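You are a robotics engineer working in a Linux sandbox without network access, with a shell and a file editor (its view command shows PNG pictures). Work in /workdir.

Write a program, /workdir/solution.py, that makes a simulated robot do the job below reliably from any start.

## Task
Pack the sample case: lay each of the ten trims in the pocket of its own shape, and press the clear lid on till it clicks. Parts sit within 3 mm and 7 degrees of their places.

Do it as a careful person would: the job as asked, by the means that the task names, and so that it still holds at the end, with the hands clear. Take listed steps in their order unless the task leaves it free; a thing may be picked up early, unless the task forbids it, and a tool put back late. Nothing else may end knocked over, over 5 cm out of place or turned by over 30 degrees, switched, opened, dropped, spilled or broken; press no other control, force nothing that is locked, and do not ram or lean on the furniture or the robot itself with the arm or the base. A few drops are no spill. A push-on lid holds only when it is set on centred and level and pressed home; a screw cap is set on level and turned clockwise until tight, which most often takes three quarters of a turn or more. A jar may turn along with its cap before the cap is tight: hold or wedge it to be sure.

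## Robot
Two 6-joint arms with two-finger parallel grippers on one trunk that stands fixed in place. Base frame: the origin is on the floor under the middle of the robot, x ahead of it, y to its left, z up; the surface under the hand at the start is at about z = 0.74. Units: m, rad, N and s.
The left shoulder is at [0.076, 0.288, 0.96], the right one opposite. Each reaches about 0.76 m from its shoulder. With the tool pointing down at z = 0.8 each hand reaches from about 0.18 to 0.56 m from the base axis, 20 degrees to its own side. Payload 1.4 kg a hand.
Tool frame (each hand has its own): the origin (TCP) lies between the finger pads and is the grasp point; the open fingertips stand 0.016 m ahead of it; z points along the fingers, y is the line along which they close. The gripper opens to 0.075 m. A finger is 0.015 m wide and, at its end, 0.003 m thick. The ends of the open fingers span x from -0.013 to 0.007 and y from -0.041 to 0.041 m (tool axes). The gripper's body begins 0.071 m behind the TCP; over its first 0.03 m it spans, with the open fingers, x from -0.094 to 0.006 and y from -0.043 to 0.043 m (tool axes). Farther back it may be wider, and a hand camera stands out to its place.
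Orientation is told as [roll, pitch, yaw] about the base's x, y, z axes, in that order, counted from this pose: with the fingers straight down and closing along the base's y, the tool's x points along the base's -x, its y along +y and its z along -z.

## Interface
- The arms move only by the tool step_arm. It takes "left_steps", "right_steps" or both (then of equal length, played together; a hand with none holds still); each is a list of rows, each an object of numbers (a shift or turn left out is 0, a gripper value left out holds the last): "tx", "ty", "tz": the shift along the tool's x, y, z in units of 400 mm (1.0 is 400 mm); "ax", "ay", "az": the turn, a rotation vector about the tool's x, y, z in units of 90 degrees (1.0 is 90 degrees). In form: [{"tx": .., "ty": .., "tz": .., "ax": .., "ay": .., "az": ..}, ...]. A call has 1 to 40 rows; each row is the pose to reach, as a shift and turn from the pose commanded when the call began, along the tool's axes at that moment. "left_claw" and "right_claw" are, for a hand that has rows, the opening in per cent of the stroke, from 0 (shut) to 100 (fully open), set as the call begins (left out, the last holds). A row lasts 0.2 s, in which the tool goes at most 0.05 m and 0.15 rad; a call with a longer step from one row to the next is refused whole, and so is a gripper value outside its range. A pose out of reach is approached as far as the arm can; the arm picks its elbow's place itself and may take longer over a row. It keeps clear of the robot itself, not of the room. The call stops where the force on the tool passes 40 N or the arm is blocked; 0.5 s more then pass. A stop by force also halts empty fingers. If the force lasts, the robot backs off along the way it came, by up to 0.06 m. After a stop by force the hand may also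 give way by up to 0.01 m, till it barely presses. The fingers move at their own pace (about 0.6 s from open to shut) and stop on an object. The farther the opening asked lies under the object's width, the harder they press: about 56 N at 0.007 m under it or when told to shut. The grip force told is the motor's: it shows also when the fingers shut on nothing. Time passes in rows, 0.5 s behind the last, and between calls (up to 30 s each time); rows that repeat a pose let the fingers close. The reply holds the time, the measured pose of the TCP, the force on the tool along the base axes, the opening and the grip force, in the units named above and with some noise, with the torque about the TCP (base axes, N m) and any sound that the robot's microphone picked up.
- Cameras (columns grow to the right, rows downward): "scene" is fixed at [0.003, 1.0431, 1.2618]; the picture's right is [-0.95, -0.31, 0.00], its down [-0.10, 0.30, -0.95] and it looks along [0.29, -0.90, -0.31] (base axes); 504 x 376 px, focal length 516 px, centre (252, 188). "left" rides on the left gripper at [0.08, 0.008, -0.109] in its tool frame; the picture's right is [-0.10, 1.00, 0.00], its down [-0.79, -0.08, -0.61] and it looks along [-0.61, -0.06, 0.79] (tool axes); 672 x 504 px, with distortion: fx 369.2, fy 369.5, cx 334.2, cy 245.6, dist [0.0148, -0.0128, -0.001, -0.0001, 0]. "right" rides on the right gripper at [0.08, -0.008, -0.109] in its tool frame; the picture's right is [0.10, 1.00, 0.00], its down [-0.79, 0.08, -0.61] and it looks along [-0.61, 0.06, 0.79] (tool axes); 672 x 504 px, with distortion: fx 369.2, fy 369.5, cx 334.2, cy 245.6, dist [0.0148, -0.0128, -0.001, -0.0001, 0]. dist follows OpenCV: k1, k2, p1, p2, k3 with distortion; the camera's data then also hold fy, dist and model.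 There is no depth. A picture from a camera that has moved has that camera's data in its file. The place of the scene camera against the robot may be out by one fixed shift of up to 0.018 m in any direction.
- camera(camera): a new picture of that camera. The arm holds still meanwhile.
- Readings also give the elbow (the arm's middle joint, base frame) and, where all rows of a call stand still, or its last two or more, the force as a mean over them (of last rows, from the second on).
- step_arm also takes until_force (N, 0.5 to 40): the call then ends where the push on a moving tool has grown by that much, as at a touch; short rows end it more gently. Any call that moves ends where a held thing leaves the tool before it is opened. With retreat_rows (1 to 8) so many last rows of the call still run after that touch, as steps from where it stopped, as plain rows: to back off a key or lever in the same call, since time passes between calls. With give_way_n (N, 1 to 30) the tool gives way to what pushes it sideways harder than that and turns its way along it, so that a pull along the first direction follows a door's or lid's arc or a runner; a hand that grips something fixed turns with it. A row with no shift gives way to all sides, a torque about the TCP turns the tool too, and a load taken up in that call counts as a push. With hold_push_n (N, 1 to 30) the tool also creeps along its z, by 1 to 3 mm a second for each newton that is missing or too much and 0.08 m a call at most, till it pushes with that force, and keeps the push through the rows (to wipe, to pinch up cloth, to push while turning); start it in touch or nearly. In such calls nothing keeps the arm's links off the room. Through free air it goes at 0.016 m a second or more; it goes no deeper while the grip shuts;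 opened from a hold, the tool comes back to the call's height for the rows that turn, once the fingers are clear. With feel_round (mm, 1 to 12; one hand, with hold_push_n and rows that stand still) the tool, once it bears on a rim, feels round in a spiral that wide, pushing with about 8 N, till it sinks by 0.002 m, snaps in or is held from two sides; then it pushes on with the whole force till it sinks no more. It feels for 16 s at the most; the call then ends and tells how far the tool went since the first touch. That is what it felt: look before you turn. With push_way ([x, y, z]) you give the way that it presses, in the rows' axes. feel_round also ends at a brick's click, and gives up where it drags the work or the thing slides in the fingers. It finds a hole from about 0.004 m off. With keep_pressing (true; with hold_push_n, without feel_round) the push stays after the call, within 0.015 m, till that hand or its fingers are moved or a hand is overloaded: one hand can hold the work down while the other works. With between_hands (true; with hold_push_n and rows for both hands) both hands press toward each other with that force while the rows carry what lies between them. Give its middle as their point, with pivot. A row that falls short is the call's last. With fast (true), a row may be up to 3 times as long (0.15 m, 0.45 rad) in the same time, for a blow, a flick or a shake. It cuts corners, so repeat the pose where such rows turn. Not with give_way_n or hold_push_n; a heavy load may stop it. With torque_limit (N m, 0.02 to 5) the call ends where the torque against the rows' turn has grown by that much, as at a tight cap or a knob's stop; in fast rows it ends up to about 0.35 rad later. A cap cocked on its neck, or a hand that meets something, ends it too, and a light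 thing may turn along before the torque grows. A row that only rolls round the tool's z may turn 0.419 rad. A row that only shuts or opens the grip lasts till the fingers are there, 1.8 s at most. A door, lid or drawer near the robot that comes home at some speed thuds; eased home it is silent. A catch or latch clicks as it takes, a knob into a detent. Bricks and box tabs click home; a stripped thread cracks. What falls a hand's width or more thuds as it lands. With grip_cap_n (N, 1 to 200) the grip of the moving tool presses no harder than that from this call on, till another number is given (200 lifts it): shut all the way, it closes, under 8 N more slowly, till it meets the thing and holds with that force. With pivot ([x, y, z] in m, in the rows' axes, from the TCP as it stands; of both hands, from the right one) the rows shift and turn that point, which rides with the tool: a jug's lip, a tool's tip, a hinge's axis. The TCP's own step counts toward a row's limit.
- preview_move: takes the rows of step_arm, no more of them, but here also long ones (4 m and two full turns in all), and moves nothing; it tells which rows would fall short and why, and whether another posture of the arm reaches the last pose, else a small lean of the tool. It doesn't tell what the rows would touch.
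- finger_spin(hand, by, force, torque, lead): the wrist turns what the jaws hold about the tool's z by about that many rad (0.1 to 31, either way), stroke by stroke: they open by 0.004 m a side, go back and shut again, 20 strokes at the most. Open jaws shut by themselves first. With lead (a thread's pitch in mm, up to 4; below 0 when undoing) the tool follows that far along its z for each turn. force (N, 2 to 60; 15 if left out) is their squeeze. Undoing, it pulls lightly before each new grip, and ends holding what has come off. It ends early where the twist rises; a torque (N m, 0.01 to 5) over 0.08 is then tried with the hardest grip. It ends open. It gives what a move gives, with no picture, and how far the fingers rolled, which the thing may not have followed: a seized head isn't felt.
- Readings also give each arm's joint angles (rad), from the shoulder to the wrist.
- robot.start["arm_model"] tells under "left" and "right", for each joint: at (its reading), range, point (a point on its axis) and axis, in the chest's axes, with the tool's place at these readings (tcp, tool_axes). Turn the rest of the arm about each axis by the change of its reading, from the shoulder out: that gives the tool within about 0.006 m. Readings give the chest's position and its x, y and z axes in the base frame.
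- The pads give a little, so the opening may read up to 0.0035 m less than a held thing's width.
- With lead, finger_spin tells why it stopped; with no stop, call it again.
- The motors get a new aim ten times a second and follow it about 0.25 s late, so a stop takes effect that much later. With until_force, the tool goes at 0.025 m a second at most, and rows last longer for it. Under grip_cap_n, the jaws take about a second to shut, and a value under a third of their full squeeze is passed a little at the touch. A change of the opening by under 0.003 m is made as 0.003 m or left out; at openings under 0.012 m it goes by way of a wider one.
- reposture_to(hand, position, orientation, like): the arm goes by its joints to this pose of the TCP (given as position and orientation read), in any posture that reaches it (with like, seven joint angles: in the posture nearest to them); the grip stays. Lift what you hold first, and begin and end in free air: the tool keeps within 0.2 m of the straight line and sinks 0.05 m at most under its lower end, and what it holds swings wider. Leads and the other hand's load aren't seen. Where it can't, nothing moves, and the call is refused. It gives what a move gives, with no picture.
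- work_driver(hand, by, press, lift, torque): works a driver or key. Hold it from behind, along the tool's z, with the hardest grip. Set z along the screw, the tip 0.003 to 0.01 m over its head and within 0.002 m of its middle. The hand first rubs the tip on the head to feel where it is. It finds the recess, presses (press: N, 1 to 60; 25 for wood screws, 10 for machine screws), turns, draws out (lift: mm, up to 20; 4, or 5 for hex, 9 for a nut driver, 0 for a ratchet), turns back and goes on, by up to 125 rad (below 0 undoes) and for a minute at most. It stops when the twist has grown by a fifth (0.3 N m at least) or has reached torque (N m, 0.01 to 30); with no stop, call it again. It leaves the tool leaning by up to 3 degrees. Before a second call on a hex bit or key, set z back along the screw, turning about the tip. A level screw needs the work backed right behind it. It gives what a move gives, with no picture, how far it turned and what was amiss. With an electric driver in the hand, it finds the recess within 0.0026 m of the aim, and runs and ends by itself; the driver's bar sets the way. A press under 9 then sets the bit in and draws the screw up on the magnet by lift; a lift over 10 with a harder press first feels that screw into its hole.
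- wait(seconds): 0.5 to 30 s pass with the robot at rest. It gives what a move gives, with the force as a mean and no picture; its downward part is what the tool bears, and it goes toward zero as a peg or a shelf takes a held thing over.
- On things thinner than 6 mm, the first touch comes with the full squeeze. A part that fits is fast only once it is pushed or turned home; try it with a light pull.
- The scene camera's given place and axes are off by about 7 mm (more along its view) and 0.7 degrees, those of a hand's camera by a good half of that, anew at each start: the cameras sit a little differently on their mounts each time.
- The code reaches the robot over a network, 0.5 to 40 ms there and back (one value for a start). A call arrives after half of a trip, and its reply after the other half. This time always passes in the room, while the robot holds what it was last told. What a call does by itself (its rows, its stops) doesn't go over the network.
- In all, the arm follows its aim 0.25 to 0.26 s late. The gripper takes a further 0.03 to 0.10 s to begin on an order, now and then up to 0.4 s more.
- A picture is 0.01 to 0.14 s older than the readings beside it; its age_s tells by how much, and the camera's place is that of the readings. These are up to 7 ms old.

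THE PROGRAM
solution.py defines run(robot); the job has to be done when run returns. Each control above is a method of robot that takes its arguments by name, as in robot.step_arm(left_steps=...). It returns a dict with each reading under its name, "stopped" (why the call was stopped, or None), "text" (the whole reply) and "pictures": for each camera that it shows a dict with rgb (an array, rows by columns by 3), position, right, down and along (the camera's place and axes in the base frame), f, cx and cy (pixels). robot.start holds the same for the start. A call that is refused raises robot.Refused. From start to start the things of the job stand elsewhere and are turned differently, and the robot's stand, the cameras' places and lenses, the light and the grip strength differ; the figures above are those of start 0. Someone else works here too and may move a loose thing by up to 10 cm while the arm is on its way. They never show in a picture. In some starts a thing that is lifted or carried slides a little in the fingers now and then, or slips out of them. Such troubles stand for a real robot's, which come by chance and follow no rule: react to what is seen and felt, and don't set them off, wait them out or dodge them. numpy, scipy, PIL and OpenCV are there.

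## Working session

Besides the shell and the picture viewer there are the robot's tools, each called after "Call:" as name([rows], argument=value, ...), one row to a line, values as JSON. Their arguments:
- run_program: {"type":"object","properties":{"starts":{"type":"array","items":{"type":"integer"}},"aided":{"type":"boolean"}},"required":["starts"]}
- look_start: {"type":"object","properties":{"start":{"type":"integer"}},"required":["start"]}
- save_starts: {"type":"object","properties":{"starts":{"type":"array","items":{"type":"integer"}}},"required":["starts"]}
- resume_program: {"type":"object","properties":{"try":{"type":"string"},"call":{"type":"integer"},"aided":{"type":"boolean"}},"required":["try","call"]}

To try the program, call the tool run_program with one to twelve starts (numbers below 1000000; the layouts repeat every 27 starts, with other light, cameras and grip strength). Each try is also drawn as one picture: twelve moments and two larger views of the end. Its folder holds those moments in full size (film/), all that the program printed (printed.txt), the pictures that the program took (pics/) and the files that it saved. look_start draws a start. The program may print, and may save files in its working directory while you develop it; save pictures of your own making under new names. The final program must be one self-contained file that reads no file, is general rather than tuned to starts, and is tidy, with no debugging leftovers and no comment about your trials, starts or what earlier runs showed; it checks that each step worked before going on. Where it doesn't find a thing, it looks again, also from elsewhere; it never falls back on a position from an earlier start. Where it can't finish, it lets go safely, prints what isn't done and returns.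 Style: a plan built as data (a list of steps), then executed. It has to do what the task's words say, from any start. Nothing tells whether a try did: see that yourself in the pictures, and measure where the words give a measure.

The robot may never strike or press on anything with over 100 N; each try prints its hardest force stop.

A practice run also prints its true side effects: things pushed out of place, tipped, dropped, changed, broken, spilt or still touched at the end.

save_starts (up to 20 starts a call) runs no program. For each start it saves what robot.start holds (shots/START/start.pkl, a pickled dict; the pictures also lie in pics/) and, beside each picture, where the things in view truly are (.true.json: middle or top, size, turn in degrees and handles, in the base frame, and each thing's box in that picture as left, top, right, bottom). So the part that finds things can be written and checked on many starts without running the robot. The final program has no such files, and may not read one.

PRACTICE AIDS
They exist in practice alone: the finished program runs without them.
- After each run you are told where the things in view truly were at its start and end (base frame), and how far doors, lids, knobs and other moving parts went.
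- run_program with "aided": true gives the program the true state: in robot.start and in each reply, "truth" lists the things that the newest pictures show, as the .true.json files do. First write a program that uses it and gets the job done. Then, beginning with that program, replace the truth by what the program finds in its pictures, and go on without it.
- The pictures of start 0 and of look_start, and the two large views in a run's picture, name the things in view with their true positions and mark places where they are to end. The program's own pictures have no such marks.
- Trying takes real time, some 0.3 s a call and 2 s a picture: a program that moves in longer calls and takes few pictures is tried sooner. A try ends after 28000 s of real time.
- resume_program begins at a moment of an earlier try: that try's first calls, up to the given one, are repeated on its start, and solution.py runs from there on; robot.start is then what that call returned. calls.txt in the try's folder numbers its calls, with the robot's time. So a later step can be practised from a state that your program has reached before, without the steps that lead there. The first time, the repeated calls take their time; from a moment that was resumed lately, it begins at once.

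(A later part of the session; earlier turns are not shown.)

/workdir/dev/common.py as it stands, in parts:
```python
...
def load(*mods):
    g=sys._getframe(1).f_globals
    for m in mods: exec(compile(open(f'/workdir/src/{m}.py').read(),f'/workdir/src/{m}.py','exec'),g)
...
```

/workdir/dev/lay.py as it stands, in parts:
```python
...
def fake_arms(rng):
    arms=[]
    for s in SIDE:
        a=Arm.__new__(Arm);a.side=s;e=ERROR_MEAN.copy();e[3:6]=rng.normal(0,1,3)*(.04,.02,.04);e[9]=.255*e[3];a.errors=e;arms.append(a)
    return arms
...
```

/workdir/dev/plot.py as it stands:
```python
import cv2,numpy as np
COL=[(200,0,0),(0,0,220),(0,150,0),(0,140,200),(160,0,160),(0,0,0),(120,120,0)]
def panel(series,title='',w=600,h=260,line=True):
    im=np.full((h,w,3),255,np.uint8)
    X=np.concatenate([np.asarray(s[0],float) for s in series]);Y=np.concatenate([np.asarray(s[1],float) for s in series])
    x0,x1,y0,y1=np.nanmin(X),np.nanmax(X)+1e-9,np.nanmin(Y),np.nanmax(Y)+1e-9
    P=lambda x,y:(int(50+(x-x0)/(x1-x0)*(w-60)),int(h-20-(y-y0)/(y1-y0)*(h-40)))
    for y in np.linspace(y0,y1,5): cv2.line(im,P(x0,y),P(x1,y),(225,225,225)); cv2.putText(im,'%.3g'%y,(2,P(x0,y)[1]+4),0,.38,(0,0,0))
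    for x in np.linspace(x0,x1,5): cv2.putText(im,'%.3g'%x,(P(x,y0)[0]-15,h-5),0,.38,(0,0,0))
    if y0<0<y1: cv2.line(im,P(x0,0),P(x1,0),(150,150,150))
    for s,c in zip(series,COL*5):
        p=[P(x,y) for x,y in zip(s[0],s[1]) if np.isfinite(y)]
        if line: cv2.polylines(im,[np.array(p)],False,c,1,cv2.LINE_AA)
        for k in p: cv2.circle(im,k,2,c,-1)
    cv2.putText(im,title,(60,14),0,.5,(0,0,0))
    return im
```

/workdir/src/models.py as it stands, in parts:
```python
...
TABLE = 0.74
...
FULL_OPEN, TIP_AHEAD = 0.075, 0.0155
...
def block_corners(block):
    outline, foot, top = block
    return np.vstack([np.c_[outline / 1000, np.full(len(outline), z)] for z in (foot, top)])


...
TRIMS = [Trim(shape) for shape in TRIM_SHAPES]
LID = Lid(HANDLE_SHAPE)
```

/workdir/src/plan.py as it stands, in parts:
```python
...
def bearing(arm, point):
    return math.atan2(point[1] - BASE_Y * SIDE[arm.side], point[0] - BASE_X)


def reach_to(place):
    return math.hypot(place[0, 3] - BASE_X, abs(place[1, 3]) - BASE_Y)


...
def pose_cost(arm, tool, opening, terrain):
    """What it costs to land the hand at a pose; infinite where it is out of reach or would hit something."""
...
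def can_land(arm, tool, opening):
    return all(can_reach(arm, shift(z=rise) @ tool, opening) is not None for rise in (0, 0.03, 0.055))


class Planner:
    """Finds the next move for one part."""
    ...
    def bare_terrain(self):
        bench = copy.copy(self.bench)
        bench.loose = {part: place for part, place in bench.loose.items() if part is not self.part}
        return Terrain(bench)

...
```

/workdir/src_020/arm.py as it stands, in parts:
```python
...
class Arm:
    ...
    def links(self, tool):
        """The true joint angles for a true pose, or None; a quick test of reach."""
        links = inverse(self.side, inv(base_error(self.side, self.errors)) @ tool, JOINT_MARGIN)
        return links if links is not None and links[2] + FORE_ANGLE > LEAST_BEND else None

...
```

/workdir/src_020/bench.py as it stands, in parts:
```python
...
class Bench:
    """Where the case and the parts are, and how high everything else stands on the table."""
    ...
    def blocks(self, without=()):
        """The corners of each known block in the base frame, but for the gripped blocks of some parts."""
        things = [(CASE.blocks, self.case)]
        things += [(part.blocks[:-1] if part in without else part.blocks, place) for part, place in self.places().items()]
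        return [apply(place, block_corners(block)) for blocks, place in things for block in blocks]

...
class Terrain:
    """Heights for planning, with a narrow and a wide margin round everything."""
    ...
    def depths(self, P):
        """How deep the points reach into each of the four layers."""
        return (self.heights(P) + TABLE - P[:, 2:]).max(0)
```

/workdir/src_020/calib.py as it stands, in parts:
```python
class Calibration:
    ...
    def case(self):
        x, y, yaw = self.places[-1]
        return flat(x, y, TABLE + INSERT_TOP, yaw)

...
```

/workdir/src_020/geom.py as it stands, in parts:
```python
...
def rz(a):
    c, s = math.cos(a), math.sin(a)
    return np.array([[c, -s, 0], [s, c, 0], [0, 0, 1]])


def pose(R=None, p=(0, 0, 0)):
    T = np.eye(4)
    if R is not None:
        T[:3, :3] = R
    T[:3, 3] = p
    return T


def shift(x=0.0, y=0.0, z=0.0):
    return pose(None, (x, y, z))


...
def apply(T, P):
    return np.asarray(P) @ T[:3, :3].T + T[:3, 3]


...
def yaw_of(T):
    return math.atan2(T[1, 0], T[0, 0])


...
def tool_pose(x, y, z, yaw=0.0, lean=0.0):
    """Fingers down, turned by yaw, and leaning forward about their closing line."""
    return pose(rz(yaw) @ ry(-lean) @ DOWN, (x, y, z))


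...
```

```bash
cd /workdir && cat src/models.py && cat dev/t9.py dev/t10.py dev/mkresume.py dev/rec.py && head -c 1500 dev/x_state.py
```

```text
# -------------------------------------------------------------------- models

TABLE = 0.74
INSERT_TOP, POCKET_DEPTH, PRINT_DEPTH, POCKET_GAP = 0.021, 0.005, 0.0045, 1.7
INSERT, CASE_BASE = slot(0, 0, 249.7, 123.7, 0.5), slot(0, 0, 270, 144, 2)
FULL_OPEN, TIP_AHEAD = 0.075, 0.0155

# Cross-sections of a finger in mm: z, least x, greatest x, thickness.
FINGER = np.array([(15.5, -5, 6, 2.6), (1.4, -17.3, 6.1, 5.2), (-13, -31, 6.3, 7.9), (-62, -75, 6.5, 28.3)])
# The line that bounds a finger as its camera sees it: x, thickness, z.
FINGER_LINE = np.array([(6.44, 27.61, -60.43), (6.26, 7.89, -13.02), (6.01, 2.59, 15.84), (5.31, 0, 15.33),
                        (-5.09, 0, 15.23), (-17.3, 0, 1.44), (-31.06, 0.94, -13.51), (-55.7, 2.58, -41.33)])


def grid(centre, half, cell):
    """Points of a level grid round a centre, indexed [row, column] = [y, x]."""
    xs, ys = (np.arange(-round(h / cell), round(h / cell) + 1) * cell for h in np.broadcast_to(half, 2))
    return np.stack(np.broadcast_arrays(xs, ys[:, None], 0.0), -1) + centre


def box(low, high):
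    return np.array(list(itertools.product(*zip(low, high)))) / 1000


def finger_section(row, width, sign):
    z, x0, x1, thick = row
    return box((x0, 0, z), (x1, thick, z))[::2] * (1, sign, 1) + (0, sign * width / 2, 0)


def finger_edges(width):
    points, way = spaced(FINGER_LINE, 1.0, closed=False)
    edges = np.c_[points / 1000 + (0, width / 2, 0), way]
    return np.r_[edges, edges * (1, -1, 1, -1, 1, -1)]


def hide_hand(view, eye, width):
    """Marks the pixels that the hand covers; `eye` is the camera in the tool's frame."""
    for sign in (-1, 1):
        for a, b in zip(FINGER, FINGER[1:]):
            corners = np.r_[finger_section(a, width, sign), finger_section(b, width, sign)]
            view.fill_hull(view.clear, apply(inv(eye), corners), 0, 2)
    view.fill_hull(view.clear, apply(inv(eye), box((-94, -95, -100), (8, 95, -61))), 0, 2)


class Stencil:
    """A flat shape as a raster, for asking which points lie in it."""
    PER_MM = 5

    def __init__(self, outlines, holes=()):
        self.half = np.abs(np.vstack(outlines)).max(0) + 10
        self.image = np.zeros(np.ceil(2 * self.half[::-1] * self.PER_MM).astype(int), np.uint8)
        for polygons, value in ((outlines, 1), (holes, 0)):
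            for polygon in polygons:
                cv2.fillPoly(self.image, [np.round((polygon + self.half) * self.PER_MM * 16).astype(np.int32)],
                             value, shift=4)
        self.inward = (cv2.distanceTransform(self.image, cv2.DIST_L2, 5)
                       - cv2.distanceTransform(1 - self.image, cv2.DIST_L2, 5)) / self.PER_MM

    def depth(self, P):
        """How far, in mm, points given in m lie inside the shape."""
        uv = np.clip((P[..., :2] * 1000 + self.half) * self.PER_MM, 0, np.array(self.image.shape[::-1]) - 1)
        return sample(self.inward, uv, cv2.INTER_NEAREST)


def grown(outline, gap):
    points = (outline[:, None] + arc(0, 0, gap, 0, 345, 24)).reshape(-1, 2)
    return cv2.convexHull(points.astype(np.float32))[:, 0].astype(float)


def toward(eye, P, z):
    """Where the lines from the points to the eye cross the height z."""
    return P + (eye - P) * ((z - P[:, 2]) / (eye[2] - P[:, 2]))[:, None]


class CaseModel:
    """The case, with its origin in the middle of the insert's top."""

    def __init__(self):
        rims = [grown(shape.outline, POCKET_GAP) + shape.pocket for shape in TRIM_SHAPES]
        holes = [hole + shape.pocket for shape in TRIM_SHAPES for hole in shape.holes]
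        self.blocks = [(CASE_BASE, -INSERT_TOP, -0.010), (INSERT, -0.010, 0.0)]
        self.pockets = Stencil(rims)
        self.bright = Stencil([INSERT], rims)
        self.spots = Stencil(holes)
        self.top = np.vstack([level_edges(INSERT, 0, 2.0, flip=True)] + [level_edges(rim, 0, 1.5) for rim in rims])
        self.prints = np.vstack([level_edges(hole, -PRINT_DEPTH, 1.5, flip=True) for hole in holes])

    def edges(self, seen):
        open_to_view = self.pockets.depth(toward(inv(seen)[:3, 3], self.prints[:, :3], 0)) > 1.2
        return np.r_[self.top, self.prints[open_to_view]]

    def brightness(self, P):
        return (self.bright.depth(P) > 0) | (self.spots.depth(P) > 0)


CASE = CaseModel()


def box_surface(low, high, step):
    axes = [np.linspace(a, b, 2 + int((b - a) / step)) for a, b in zip(low, high)]
    points = np.array(list(itertools.product(*axes)))
    return points[np.any((points == low) | (points == high), 1)] / 1000


def finger_surface():
    levels = (15.5, 12, 8, 4, 0, -5, -11, -18, -26, -36, -48, -62)
    sections = [[np.interp(-z, -FINGER[:, 0], column) for column in FINGER.T] for z in levels]
    return np.array([(x, y, z) for z, x0, x1, thick in sections for y in (0, thick)
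                     for x in np.linspace(x0, x1, 2 + int((x1 - x0) / (4 + 0.1 * (16 - z))))]) / 1000


FINGER_SURFACE = finger_surface()
TIPS = box((-5, -2.6, 15.5), (6, 2.6, 15.5))
HAND_SURFACE = np.vstack([box_surface((-94, -52, -100), (7, 52, -71), 18),       # body
                          box_surface((-80, -35, -200), (-8, 35, -100), 30),     # wrist
                          box_surface((0, -20, -130), (72, 20, -108), 20),       # bracket
                          box_surface((77, -20, -130), (99, 20, -108), 12)])     # camera


def hand_surface(width):
    finger = FINGER_SURFACE + (0, width / 2, 0)
    return np.r_[finger, finger * (1, -1, 1), HAND_SURFACE]


@dataclass
class Grip:
    middle: np.ndarray      # of the closing line, level with the fingertips, in the part's frame
    turn: float
    width: float
    cost: float
    firm: bool              # whether it keeps the part square in the fingers
    skew: float             # by how much the part will turn as the fingers shut

    @property
    def opening(self):
        return min(FULL_OPEN, self.width + (0.016 if self.firm else 0.022))

    @property
    def release(self):
        return min(FULL_OPEN, self.width + 0.007)


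class Part:
    """A trim or the lid, with its origin in its underside. Blocks are (outline, foot, top), the gripped one last."""

    def __init__(self, shape, blocks, depth, tips):
        self.shape, self.name, self.blocks = shape, shape.name, blocks
        self.height = shape.height / 1000
        self.stencil = Stencil([shape.outline], shape.holes)
        points = grid((0, 0, self.height), np.abs(shape.outline).max(0) / 1000, 0.001).reshape(-1, 3)
        self.face = points[self.stencil.depth(points) > 0.9]
        rim = spaced(grown(blocks[0][0], 0.05), 4.0)[0] / 1000
        self.rim = np.c_[rim, np.zeros(len(rim))]
        self.centre = self.rim.mean(0)
        self.body = np.vstack([self.rim * scale for scale in (1, 0.85, 0.7, 0.5, 0.3, 0.1)])
        self.radius = np.linalg.norm(rim, axis=1).max()
        self.seats = [flat(*np.divide(shape.pocket, 1000), -depth, math.radians(turn)) for turn in shape.turns]
        self.grips = [self.grip(turn, point, tips, 0.15 * rank, True) for rank, (turn, point) in enumerate(shape.grips)]

    def grip(self, degrees, point, tips, cost, firm, skew=0):
        turn = math.radians(degrees + skew)
        line = (spaced(self.shape.outline, 0.5)[0] - point) @ rz(turn)[:2, :2]
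        reach = line[np.abs(line[:, 1]) < 6, 0] / 1000
        middle = np.r_[np.divide(point, 1000), tips] + rz(turn)[:, 0] * (reach.max() + reach.min()) / 2
        return Grip(middle, turn, np.ptp(reach), cost, firm, math.radians(skew))


def block_corners(block):
    outline, foot, top = block
    return np.vstack([np.c_[outline / 1000, np.full(len(outline), z)] for z in (foot, top)])


class Trim(Part):
    ROUNDING, CLEAR = 0.001, 0.015

    def __init__(self, shape):
        super().__init__(shape, [(grown(shape.outline, 0.05), 0.0, shape.height / 1000)], POCKET_DEPTH,
                         max(0.0053, shape.height / 1000 - 0.0065))
        self.walls = np.vstack([level_edges(shape.outline, 0, 1.0)]
                               + [level_edges(hole, 0, 1.0, flip=True) for hole in shape.holes])
        self.grips += [self.grip(turn, point, POCKET_DEPTH + 0.002, 1.0, True)
                       for turn, point in shape.grips[::len(shape.grips) // 4 or 1] if shape.height < 13]
        self.grips += [self.grip(turn, 1000 * self.centre[:2], 0.004, 1.0, False) for turn in range(0, 180, 15)
                       if min(abs(turn - firm) for firm, _ in shape.grips) > 7]

    def edges(self, seen, feet=True):
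        """The top edges of the walls, and the feet of those that face the camera and are not hidden."""
        eye, r, foot, way = inv(seen)[:3, 3], self.ROUNDING, self.walls[:, :3], self.walls[:, 3:]
        out = np.cross(way, UP)
        sight = eye - foot - UP * self.height / 2
        angle = np.arctan2((sight * out).sum(1), sight[:, 2])[:, None]
        facing = angle[:, 0] > 0
        rim = foot + out * r * (np.cos(angle) - 1) + UP * (np.where(angle > 0, r, self.height - r) - r * np.sin(angle))
        crest = foot - 0.15 * r * out + UP * (self.height - 0.3 * r)
        hidden = np.max([self.stencil.depth(toward(eye, foot, self.height * part)) + 1.5 * part
                         for part in (0.25, 0.5, 0.75, 1.0)], 0) >= 0
        return np.r_[np.c_[rim, way][~facing | (~hidden & feet)], np.c_[crest, way][angle[:, 0] > 0.2]]


class Lid(Part):
    """The clear lid, known by the outlines of its top plate and of its dark, rounded handle."""
    PLATE, TOP, ROUNDING, CLEAR = slot(0, 0, 258, 132, 0.5), 0.024, 0.003, 0.026

    def __init__(self, shape):
        super().__init__(shape, [(self.PLATE, 0.0, self.TOP), (shape.outline, self.TOP, shape.height / 1000)],
                         0.009, 0.030)
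        self.plate = level_edges(self.PLATE, self.TOP - 0.0005, 3.0)
        self.core = box((-32, -5, 27), (32, 5, 45))
        self.grips += [self.grip(90, (x, 0), 0.038, 1.0 + abs(skew) / 15, False, skew)
                       for skew in (0, -15, 15, -30, 30) for x in (-24, 24)]
        self.grips += [self.grip(0, (0, y), 0.038, 2.5, False) for y in (-2, 2)]

    def edges(self, seen, feet=True):
        eye = inv(seen)[:3, 3]
        rays = self.core - eye
        order = cv2.convexHull((rays[:, :2] / -rays[:, 2:]).astype(np.float32), returnPoints=False)[:, 0]
        parts = [self.plate]
        for a, b in zip(self.core[order], np.roll(self.core[order], -1, 0)):
            points, along = spaced([a, b], 0.0015, closed=False)
            out = np.cross(a - eye, b - a)
            parts.append(np.c_[points + self.ROUNDING * out / np.linalg.norm(out), along])
        return np.vstack(parts)


TRIMS = [Trim(shape) for shape in TRIM_SHAPES]
LID = Lid(HANDLE_SHAPE)
from lay import *
log,notes=pickle.load(open('runs/018_start7/log.pkl','rb'));k=[n[3] for n in notes if n[0]=='bench'][-1]
b=Bench();b.relief=k['relief'];b.case=k['case'];b.packed={p:p.seats[0] for p in TRIMS};b.loose={LID:k['loose']['lid']};b.corners=b.blocks()
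arms=fake_arms(np.random.default_rng(0))
for a in arms:a.errors=k['arms'][a.side][0]
for dx in (0,.012,.03,.05):
    P=shift(dx,0,0)@k['loose']['lid'];b.loose[LID]=P;pl=Planner(b,arms,LID);m=pl.next_move(P)
    print(dx,P[:3,3],m and (m.hold.arm.side,m.hold.lean,m.cost,m.hold.grip is None,m.place[:3,3],m.hold.tool[:3,3]))
    for arm in arms[:1]:
        for turn in np.radians([0,-25,25,50]):
            way = rz(math.atan2(BASE_Y * SIDE[arm.side] - P[1, 3], BASE_X - P[0, 3]) + turn)[:, 0]
            H=list(pl.presses(P,arm,way));t=pl.bare_terrain()
            print('  ',round(turn,2),sum(arm.links(P@h.tool) is not None for h in H),sum(pose_cost(arm,P@h.tool,0,t)<9 for h in H),sum(pose_cost(arm,P@h.tool,0,t)<9 and can_land(arm,P@h.tool,0) for h in H))
from lay import *
E=pickle.load(open('out/errs.pkl','rb'));E.sort(key=lambda e:e[2][9])
b=Bench();b.relief[:]=0;b.case=flat(.4,0,.761,1.57);b.corners=b.blocks()+[np.array([(.3,-.4,.74),(.3,.4,.74),(.75,.3,.74),(.75,-.3,.74)])]
for e in (E[0],E[len(E)//2]):
  arms=fake_arms(np.random.default_rng(0))
  for a in arms:a.errors=e[2]
  for x,y,yaw in ((.749,.087,84),(.724,.041,12),(.706,-.069,62),(.79,.1,84),(.78,.05,12),(.77,-.06,62),(.77,0,90)):
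    P=flat(x,y,.74,math.radians(yaw));s='r=%.3f '%reach_to(P);t0=time.time()
    for k in range(5):
        b.loose={LID:P};m=Planner(b,arms,LID).next_move(P)
        if not m: s+='X';break
        s+=' %s%d%s(%.1f)'%(m.hold.arm.side[0],round(np.degrees(m.hold.lean)),'s' if m.hold.grip is None else 'g%d'%round(np.degrees(m.hold.grip.turn)),m.cost)
        if m.seat is not None: break
        P=m.place;s+='%.3f'%reach_to(P)
    print(s,'%.0fs'%(time.time()-t0),flush=True)
# mkresume.py RUN CALL : writes dev/x_state.py (survey replaced by the state of that try); build with ../dev/x_state.py
from common import *
import base64,zlib
load('geom','shapes','view','models')
run,call=sys.argv[1],int(sys.argv[2])
log,notes=pickle.load(open(f'runs/{run}/log.pkl','rb'))
ks=[n[3] for n in notes if n[0]=='bench'];k=dict(ks[0]);T=truth(log,call+1)
C=tpose(T['sample case'],.761)
if apart(C,k['case'],1)>1.5: C=C@pose(rz(math.pi))
k['case']=C;k['loose']={};k['packed']=[]
for p in TRIMS+[LID]:
    P=tpose(T['sample case lid' if p is LID else p.name])
    if p is not LID and abs(P[2,3]-.756)<.001: k['packed'].append(p.name)
    else: k['loose'][p.name]=P
k={a:(b.tolist() if isinstance(b,np.ndarray) else b) for a,b in k.items()}
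k['loose']={a:b.tolist() for a,b in k['loose'].items()};k['arms']={s:[x.tolist() for x in v] for s,v in k['arms'].items()}
blob=base64.b64encode(zlib.compress(json.dumps(k).encode())).decode()
open('dev/x_state.py','w').write(f'''

def _survey(self):
    import json, base64, zlib
    k = json.loads(zlib.decompress(base64.b64decode("{blob}")))
    b = self.bench; b.relief = np.array(k['relief'], np.float32); b.case = np.array(k['case'])
    for p in TRIMS + [LID]:
        if p.name in k['packed']: b.packed[p] = p.seats[0]
        else: b.loose[p] = np.array(k['loose'][p.name])
    for s, a in self.arms.items(): a.errors, a.eye, a.white = map(np.array, k['arms'][s])
    b.corners = b.blocks() + [np.array([(.3,-.3,.74),(.3,.3,.74),(.7,.25,.74),(.7,-.25,.74)])]
    keep('bench', relief=b.relief, case=b.case, loose={{p.name: T for p, T in b.loose.items()}}, arms={{s: (a.errors, a.eye, a.white) for s, a in self.arms.items()}})
Job.survey = _survey
''')
print(len(k['packed']),list(k['loose']))


# ---- development only
import pickle, traceback
class Recorder:
    def __init__(s, robot):
        s._r = robot; s.Refused = robot.Refused; s.start = robot.start
        if 'left' not in s.start['pictures'] or 'right' not in s.start['pictures']:
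            s.start = dict(robot.wait(seconds=2.0)); pics = [robot.camera(camera=h) for h in ('left', 'right')]
            s.start['pictures'] = {h: p['pictures'][h] for h, p in zip(('left', 'right'), pics)}; s.start['truth'] = sum((p.get('truth', []) for p in pics), [])
        s.log = [('start', {}, s.start)]
    def __getattr__(s, name):
        def call(**kw):
            r = getattr(s._r, name)(**kw)
            keep = dict(r)
            if name == 'camera':
                keep['pictures'] = {k: {a: b for a, b in p.items() if a != 'rgb'} for k, p in r['pictures'].items()}
            if 'time' in r: NOW[0] = r['time']
            s.log.append((name, kw, keep)); NOW[1] += 1; NOW[2] += name == 'camera'
            return r
        return call
NOW = [0, 0, 0]
NOTES = []
LINES = []
def dbg(*a):
    def f(x):
        if isinstance(x, np.ndarray): return '[' + ' '.join('%g' % v for v in np.round(x, 4).ravel() + 0.0) + ']'
        if isinstance(x, (float, np.floating)): return '%g' % round(float(x), 4)
        if isinstance(x, (list, tuple)): return ' '.join(map(f, x))
        return str(x)
    LINES.append('%.0fs c%d p%d ' % tuple(NOW) + f(a))
def keep(kind, **k): NOTES.append((kind, NOW[1], NOW[2], copy.deepcopy(k)))
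_run = run
def run(robot):
    rec = Recorder(robot)
    try: _run(rec)
    except Exception: traceback.print_exc()
    finally:
        if type(robot).__name__ != 'Replay':
            pickle.dump((rec.log, NOTES), open('log.pkl', 'wb')); open('dbg.txt', 'w').write('\n'.join(LINES) + '\n')


def _survey(self):
    import json, base64, zlib
    k = json.loads(zlib.decompress(base64.b64decode("eJzs3c1uJEmWHeBXacxaEEjmv15loOUIEKCVtnp5jYrZqspqD6Z5mJv5sWtfL84AX/dUMYLOCPdzb3j8n3/73//xv/7nf/yPf/tv//j3f3/5ry9ffvzxn+9fv3z//uPL5x//5R8QQgghhBDClfHTyx//eX398fby4+37j68QFseX+38ECOFC+PL7CPypIYQQQgghhBBCCCGEcB387//lH1YTIYQQQgghrIdhVx4QQghhNNpShBBCCCGEEEIIIYQQwrlodRFCCCGEEMKSGHblASGEEEajrUUIIYQQQgghhBBCCCG8F60yQgghhBBCWBLDrjwghBDCaLTFCCGEEEIIIYQQQgghhFlotRFCCCGEEMKSGHblASGEEEaj1UYIIYQQQgghhBBCCCHMQquNEEIIIYQQlsSwKw8IIYQwGm01QgghhBBCCCGEEEIIYTZadYQQQgghhLAkhl15QAghhNFo1RFCCCGEEEIIIYQQQgiz0aojhBBCCCGEJTHsygNCCCFMQVuNEEIIIYQQQgghhBBCuCBadYQQQgghhLAkhl15QAghhCloyxFCCCGEEEIIIYQQQggLoNVHCCGEEEIIS2LYlQeEEEJ4A9pyhBBCCCGEEEIIIYQQwqpo9RFCCCGEEMKSGHblASGEEI5FW44QQgghhBBCCCGEEEK4FVp9hBBCCCGEsCSGXXlACCGEl6EtRwghhBBCCCGEEEIIIYRWHyGEEEIIISyJYVceEEII4TP48msE/oQQQgghhBBCCCGEEEIIp6BVRwghhBBCCEti2JUHhMPRFhSEq6EtRgghhBBCCCGEEEIIIYSP0WojhBBCCCGEJTHsygPC4Wg1CsIMfHkUgT8rhBBCCCGEEEIIIYQQwvvQ6iKEEEIIIYQlMezKA8Ir0SoUhBP/zKwiQgghhBBCCCGEEEIIIWxBq4gQQgghhBCWxLArDwivRPtQEPagLUMIIYQQQgghhBBCCCGEF6DVQwghhBBCCEti2JUHhE+ipSgIe/9i/BVBCCGEEEIIIYQQQgghfAatFkIIIYQQQlgSw648IHwSbUZB+NRfiL8VCCGEEEIIIYQQQgghhJ1otRBCCCGEEMKSGHblAeGTaF0Kwt/9MfjbgBBCCCGEEEIIIYQQQngFWiWEEEIIIYSwJIZdeUD4JNqZgsWwdSHQYQ4hhBBCCCGEEEIIIYSwE60GQgghhBBCWBLDrjwgfBItTsF10NYfhBBCCCGEEEIIIYQQwjvRKiCEEEIIIYQlMezKA8LfoxUqmIPnt/oclxBCCCGEcM4ZauAPByGEEEIIIXwWre5BCCGEEEJYEsOuPCD8PdqTgvcfU44uCCGEEEI4+ow08MeEEEIIIYQQPotW7yCEEEIIISyJYVceEP4ebUjBS48MBwqEEEII
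```

```bash
cd /workdir && cat dev/lay.py | head -30; cat dev/common.py; cat > dev/t11.py <<'EOF'
from lay import *
log,notes=pickle.load(open('runs/024_start7/log.pkl','rb'));k=[n[3] for n in notes if n[0]=='bench'][-1]
b=Bench();b.relief=k['relief'];b.case=k['case'];b.packed={p:p.seats[0] for p in TRIMS};b.loose={LID:k['loose']['lid']};b.corners=b.blocks()
arms=fake_arms(np.random.default_rng(0))
for a in arms:a.errors=k['arms'][a.side][0]
place=b.loose[LID];print(place[:3,3],np.degrees(yaw_of(place)),b.case[:3,3],np.degrees(yaw_of(b.case)))
pl=Planner(b,arms,LID)
terrain, bare = Terrain(b), pl.bare_terrain()
handle = apply(place, block_corners(LID.blocks[-1]))
for arm, sign, hook, lean in itertools.product(arms[:1], (-1, 1), np.radians([0, 12, 24]), np.radians([56, 62, 68, 74])):
    heading = bearing(arm, place[:3, 3]) + sign * hook
    R = tool_pose(0, 0, 0, heading, lean) @ pose(rz(sign * math.pi / 2))
    along, push = rz(heading)[:, 0], R[:3, 0]
    tip = handle[np.argmin(handle @ push)] + 0.011 * along - 0.013 * push
    tool = shift(*tip[:2], TABLE + 0.036) @ R @ shift(z=-TIP_AHEAD)
    way=shift(*0.07 * (push - 0.35 * along))
    print(arm.side,sign,round(np.degrees(hook)),round(np.degrees(lean)),arm.links(tool) is not None,round(pose_cost(arm,tool,0,terrain),2),round(100 * (reach_to(way @ place) - reach_to(place)),2),can_land(arm,tool,0),can_land(arm,way@tool,0),np.round(bare.depths(apply(way @ place, LID.body)),3))
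print(np.round(bare.depths(apply(place, LID.body)),3))
EOF
PYTHONPATH=$PYTHONPATH:dev python dev/t11.py
```

```text
from common import *
load('geom','shapes','view','models','find','arm','calib','bench','plan')
L=pickle.load(open('/workdir/out/layouts.pkl','rb'))
def fake_arms(rng):
    arms=[]
    for s in SIDE:
        a=Arm.__new__(Arm);a.side=s;e=ERROR_MEAN.copy();e[3:6]=rng.normal(0,1,3)*(.04,.02,.04);e[9]=.255*e[3];a.errors=e;arms.append(a)
    return arms
def bench_of(n):
    T=L[n];b=Bench();b.relief[:]=0;b.relief[b.POINTS[...,0]<.15]=.06
    b.case=tpose(T['sample case'],.761)
    for p in TRIMS+[LID]: b.loose[p]=tpose(T['sample case lid' if p is LID else p.name])
    names={p.name for p in TRIMS}|{'sample case','sample case lid'}
    for k,t in T.items():
        if k not in names:
            c=apply(tpose(t),box(np.array(t['size'])*-500,np.array(t['size'])*500))
            cv2.fillConvexPoly(b.relief,cv2.convexHull(np.round(b.cells(c)).astype(np.int32)),t['foot_top_z'][1]-.74+.005)
    b.corners=b.blocks()
    return b
def rad(P): return min(np.hypot(P[0,3]-.06,P[1,3]-y) for y in (.3,-.3))
if __name__=='__main__':
  for n in [int(a) for a in sys.argv[1:]]:
    b=bench_of(n);arms=fake_arms(np.random.default_rng(n));t0=time.time();out=''
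    todo=sorted(TRIMS,key=lambda p:rad(b.loose[p]))+[LID];fails=[]
    for p in todo:
        s=''
        for k in range(3):
            m=Planner(b,arms,p).next_move(b.loose[p])
            if not m: s+='X';b2=copy.copy(b);b2.loose={p:b.loose[p]};fails.append((p.name,float(round(rad(b.loose[p]),3)),bool(Planner(b,arms,p).takes(b.loose[p])),bool(Planner(b2,arms,p).takes(b.loose[p]))));break
            s+='%s%d'%(m.hold.arm.side[0],round(np.degrees(m.hold.lean)))
import sys,pickle,json,glob,os
sys.path+=['/workdir/dev','/workdir/src']
from geom import *
from mont import mont
from plot import panel
np.set_printoptions(precision=3,suppress=True,linewidth=200)
def shots(run):
    L=pickle.load(open(f'/workdir/runs/{run}/log.pkl','rb'));out=[]
    for name,kw,r,meta in L:
        if name=='camera' and kw['camera']!='scene':
            h=kw['camera'];out.append((h,r['pictures'][h],r,meta))
    return out
def Kof(p): return np.array([[p['f'],0,p['cx']],[0,p['fy'],p['cy']],[0,0,1]])
def proj(p,Pc):
    x=Pc[...,0]/Pc[...,2];y=Pc[...,1]/Pc[...,2];k1,k2,p1,p2,k3=p['dist'];r=x*x+y*y;g=1+r*(k1+r*(k2+r*k3))
    return np.stack([p['f']*(x*g+2*p1*x*y+p2*(r+2*x*x))+p['cx'],p['fy']*(y*g+p1*(r+2*y*y)+2*p2*x*y)+p['cy']],-1)
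def ortho(p,Tco,z,xr,yr,res,img=None):
    X,Y=np.meshgrid(np.arange(xr[0]+res/2,xr[1],res),np.arange(yr[1]-res/2,yr[0],-res))
    Pc=apply(Tco,np.stack([X,Y,X*0+z],-1));ok=(Pc[...,2]>.02)&(np.hypot(Pc[...,0],Pc[...,1])<1.3*Pc[...,2])
    uv=proj(p,Pc).astype(np.float32);uv[~ok]=-99
    return cv2.remap(p['rgb'] if img is None else img,uv[...,0],uv[...,1],cv2.INTER_CUBIC),uv
def load(*mods):
    g=sys._getframe(1).f_globals
    for m in mods: exec(compile(open(f'/workdir/src/{m}.py').read(),f'/workdir/src/{m}.py','exec'),g)
def readlog(run):
    log,notes=pickle.load(open(f'/workdir/runs/{run}/log.pkl','rb'))
    files=[f for f in sorted(glob.glob(f'/workdir/runs/{run}/pics/*.png'),key=lambda f:int(os.path.basename(f).split('_')[0])) if not os.path.basename(f).startswith('000_')]
    cams=[r for n,kw,r in log if n=='camera']
    for r,f in zip(cams,files[len(files)-len(cams):]):
        for p in r['pictures'].values(): p['rgb']=cv2.imread(f)[...,::-1].copy();p['file']=f
    return log,notes
class Done(BaseException): pass
class Replay:
    replay=True
    class Refused(Exception): pass
    def __init__(s,run,stop=None): s.log,s.notes=readlog(run);s.start=s.log[0][2];s.i=0;s.stop=stop or len(s.log)-1
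    def __getattr__(s,name):
        def call(**kw):
            s.i+=1
            if s.i>s.stop: raise Done()
            assert s.log[s.i][0]==name,(s.i,name,s.log[s.i][0])
            return s.log[s.i][2]
        return call
def truth(log,upto=None):
    T={}
    for n,kw,r in log[:upto]:
        for t in r.get('truth',[]):T[t['name']]=t
    return T
def tpose(t,z=None): return flat(t['centre'][0],t['centre'][1],t['foot_top_z'][0] if z is None else z,np.radians(t['yaw']))
def loadsurv(n,g):
    V,T,A,case,arms=pickle.load(open(f'/workdir/out/surv_{n}.pkl','rb'));out=[]
    for d in V:
        v=g['View'].__new__(g['View']);v.__dict__.update(d);v.rgb=v.rgb.astype(np.float32);v.grey=v.rgb.mean(2);v.posture=g['Posture'](**v.posture);out.append(v)
        v.tint=np.log(cv2.GaussianBlur(v.rgb,(0,0),.7)+4)@g['TINT_AXES']
    P=g['grid']((0,0,0),(.12,.06),.002).reshape(-1,3);P=P[g['CASE'].bright.depth(P)>2]
    for h in SIDE:
        vs=[v for v in out if v.posture.side==h];w=g['median_tint'](vs,apply(case,P))
        for v in vs:v.white=w
    return out,T,A,case,arms
[0.749 0.087 0.74 ] -96.00000000000001 [ 0.406 -0.023  0.761] -84.0
left -1 0 56 True 1.51 -2.1 False True [0. 0. 0. 0.]
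left -1 0 62 True 0.87 -2.1 False True [0. 0. 0. 0.]
left -1 0 68 True inf -2.1 True True [0. 0. 0. 0.]
left -1 0 74 True inf -2.1 True True [0. 0. 0. 0.]
left -1 12 56 False inf -3.56 False True [0. 0. 0. 0.]
left -1 12 62 False inf -3.56 False True [0. 0. 0. 0.]
left -1 12 68 True inf -3.56 False True [0. 0. 0. 0.]
left -1 12 74 True inf -3.56 False True [0. 0. 0. 0.]
left -1 24 56 False inf -4.87 False False [0. 0. 0. 0.]
left -1 24 62 False inf -4.87 False True [0. 0. 0. 0.]
left -1 24 68 False inf -4.87 False True [0. 0. 0. 0.]
left -1 24 74 False inf -4.87 False True [0. 0. 0. 0.]
left 1 0 56 True 1.96 -2.1 False True [0.  0.3 0.3 0.3]
left 1 0 62 True 1.06 -2.1 False True [0.  0.3 0.3 0.3]
left 1 0 68 True 0.78 -2.1 True True [0.  0.3 0.3 0.3]
left 1 0 74 True 0.68 -2.1 True True [0.  0.3 0.3 0.3]
left 1 12 56 False inf -3.56 False True [0.  0.3 0.3 0.3]
left 1 12 62 False inf -3.56 False True [0.  0.3 0.3 0.3]
left 1 12 68 False inf -3.56 False True [0.  0.3 0.3 0.3]
left 1 12 74 False inf -3.56 False True [0.  0.3 0.3 0.3]
left 1 24 56 False inf -4.87 False False [0.  0.3 0.3 0.3]
left 1 24 62 False inf -4.87 False False [0.  0.3 0.3 0.3]
left 1 24 68 False inf -4.87 False True [0.  0.3 0.3 0.3]
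left 1 24 74 False inf -4.87 False True [0.  0.3 0.3 0.3]
[0. 0. 0. 0.]
```

```bash
cd /workdir && cat dev/rel.py; PYTHONPATH=$PYTHONPATH:dev python dev/rel.py 020_start7 && ls out/*.png | head; ls runs/020_start7; cat src/geom.py
```

```text
from common import *
ims=[]
for run in sys.argv[1:]:
    log,notes=pickle.load(open(f'runs/{run}/log.pkl','rb'))
    r=[n for n in notes if n[0]=='bench'][-1][3]['relief']
    im=cv2.applyColorMap((np.sqrt(np.clip(r/.2,0,1))*255).astype(np.uint8),cv2.COLORMAP_TURBO).transpose(1,0,2)[::-1,::-1].copy()
    for x in np.arange(0,1,.1): cv2.putText(im,'%.1f'%x,(0,int((.95-x)/.002)),0,.4,(255,255,255))
    for y in np.arange(-.6,.7,.2): cv2.putText(im,'%.1f'%y,(int((.7-y)/.002)-10,495),0,.4,(255,255,255))
    cv2.putText(im,run,(300,12),0,.45,(255,255,255));ims.append(im)
mont(ims,'out/m.png',2,1)
out/a.png
out/floor.png
out/layouts.png
out/m.png
out/m2.png
calls.txt
dbg.txt
film
film.png
log.pkl
pics
printed.txt
solution.py
import contextlib
import copy
import functools
import itertools
import math
import time
from dataclasses import dataclass

import cv2
import numpy as np
from scipy.spatial.transform import Rotation

# ---------------------------------------------------------------- geometry

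DOWN = np.diag([-1.0, 1.0, -1.0])
UP = np.array([0.0, 0.0, 1.0])


def rot(v):
    return cv2.Rodrigues(np.asarray(v, float).reshape(3, 1))[0]


def rotvec(R):
    return Rotation.from_matrix(R).as_rotvec()


def rx(a):
    c, s = math.cos(a), math.sin(a)
    return np.array([[1, 0, 0], [0, c, -s], [0, s, c]])


def ry(a):
    c, s = math.cos(a), math.sin(a)
    return np.array([[c, 0, s], [0, 1, 0], [-s, 0, c]])


def rz(a):
    c, s = math.cos(a), math.sin(a)
    return np.array([[c, -s, 0], [s, c, 0], [0, 0, 1]])


def pose(R=None, p=(0, 0, 0)):
    T = np.eye(4)
    if R is not None:
        T[:3, :3] = R
    T[:3, 3] = p
    return T


def shift(x=0.0, y=0.0, z=0.0):
    return pose(None, (x, y, z))


def inv(T):
    return pose(T[:3, :3].T, -T[:3, :3].T @ T[:3, 3])


def apply(T, P):
    return np.asarray(P) @ T[:3, :3].T + T[:3, 3]


def twist(v):
    """Pose from a shift and a rotation vector."""
    return pose(rot(v[3:6]), v[:3])


def untwist(T):
    return np.r_[T[:3, 3], rotvec(T[:3, :3])]


def wrap(a):
    return (a + math.pi) % (2 * math.pi) - math.pi


def yaw_of(T):
    return math.atan2(T[1, 0], T[0, 0])


def tilt_of(T):
    return math.acos(min(1.0, abs(T[2, 2])))


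def flat(x, y, z, yaw):
    return pose(rz(yaw), (x, y, z))


def levelled(T, z):
    return flat(T[0, 3], T[1, 3], z, yaw_of(T))


def apart(A, B, radius):
    """The most by which points within a radius differ between two poses."""
    step = untwist(inv(A) @ B)
    return np.linalg.norm(step[:3]) + radius * np.linalg.norm(step[3:])


# -------------------------------------------------------------- kinematics
# Joint vector: base turn, shoulder, elbow, wrist pitch, wrist swing, roll;
# all zero with the upper arm upright, the forearm level and the tool down.

SIDE = {"left": 1.0, "right": -1.0}
BASE_X, BASE_Y, SHOULDER_R, SHOULDER_Z = 0.06, 0.3, 0.02, 0.96
UPPER, FORE_X, FORE_Z, WRIST, HAND_X, HAND_Z = 0.264, 0.245, 0.06, 0.074, 0.044, 0.1663
FORE, FORE_ANGLE = math.hypot(FORE_X, FORE_Z), math.atan2(FORE_X, FORE_Z)
LEAST_BEND = 0.22
PLINTH = np.array([0.16, 0.86])     # how far ahead and how high the robot's stand reaches
JOINT_LOW = np.array([-2.5, -1.536, -1.536, -3.107, -1.536, -2.059])
JOINT_HIGH = np.array([2.5, 2.059, 0.8, -0.035, 1.536, 2.059])


def joints_from_reading(side, angles):
    q, s, h = angles, SIDE[side], math.pi / 2
    return np.array([-s * q[0], q[1], q[3] - h, q[4] - h, s * (q[5] - h), s * q[6]])


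def chain(side, q):
    """Tool pose, and a point on each joint's axis with that axis."""
    R1 = rz(q[0])
    p1 = np.array([BASE_X, BASE_Y * SIDE[side], SHOULDER_Z])
    p2 = p1 + R1[:, 0] * SHOULDER_R
    p3 = p2 + (R1 @ ry(q[1]))[:, 2] * UPPER
    p4 = p3 + R1 @ ry(q[1] + q[2]) @ (FORE_X, 0, FORE_Z)
    R4 = R1 @ ry(q[1] + q[2] + q[3])
    p5 = p4 - R4[:, 2] * WRIST
    R5 = R4 @ rx(q[4])
    R = R5 @ rz(q[5]) @ DOWN
    axes = np.array([R1[:, 2], R1[:, 1], R1[:, 1], R1[:, 1], R4[:, 0], R5[:, 2]])
    return pose(R, p5 + R @ (HAND_X, 0, HAND_Z)), np.array([p1, p2, p3, p4, p5, p5]), axes


def forward(side, q):
    return chain(side, q)[0]


def inverse(side, T, margin=0.0):
    """Joints for a tool pose, or None where it is out of reach."""
    w = T[:3, 3] - T[:3, :3] @ (HAND_X, 0, HAND_Z) - (BASE_X, BASE_Y * SIDE[side], SHOULDER_Z)
    turn = math.atan2(w[1], w[0])
    M = rz(-turn) @ T[:3, :3] @ DOWN
    pitch = math.atan2(M[0, 2], M[2, 2])
    swing = -math.asin(max(-1.0, min(1.0, M[1, 2])))
    roll = math.atan2(M[1, 0], M[1, 1])
    r = math.hypot(w[0], w[1]) - SHOULDER_R + WRIST * math.sin(pitch)
    z = w[2] + WRIST * math.cos(pitch)
    c = (r * r + z * z - UPPER ** 2 - FORE ** 2) / (2 * UPPER * FORE)
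    if abs(c) > 1:
        return None
    bend = math.acos(c)
    shoulder = math.atan2(r, z) - math.atan2(FORE * math.sin(bend), UPPER + FORE * math.cos(bend))
    elbow = bend - FORE_ANGLE
    q = np.array([turn, shoulder, elbow, pitch - shoulder - elbow, swing, roll])
    if np.any(q < JOINT_LOW + margin) or np.any(q > JOINT_HIGH - margin):
        return None
    return q


def tool_pose(x, y, z, yaw=0.0, lean=0.0):
    """Fingers down, turned by yaw, and leaning forward about their closing line."""
    return pose(rz(yaw) @ ry(-lean) @ DOWN, (x, y, z))


def read_pose(reply, side):
    R = Rotation.from_euler("xyz", reply[side + "_orientation"]).as_matrix() @ DOWN
    return pose(R, reply[side + "_position"])


def camera_pose(picture):
    R = np.array([picture["right"], picture["down"], picture["along"]], float).T
    u, _, vt = np.linalg.svd(R)
    return pose(u @ vt, picture["position"])
```

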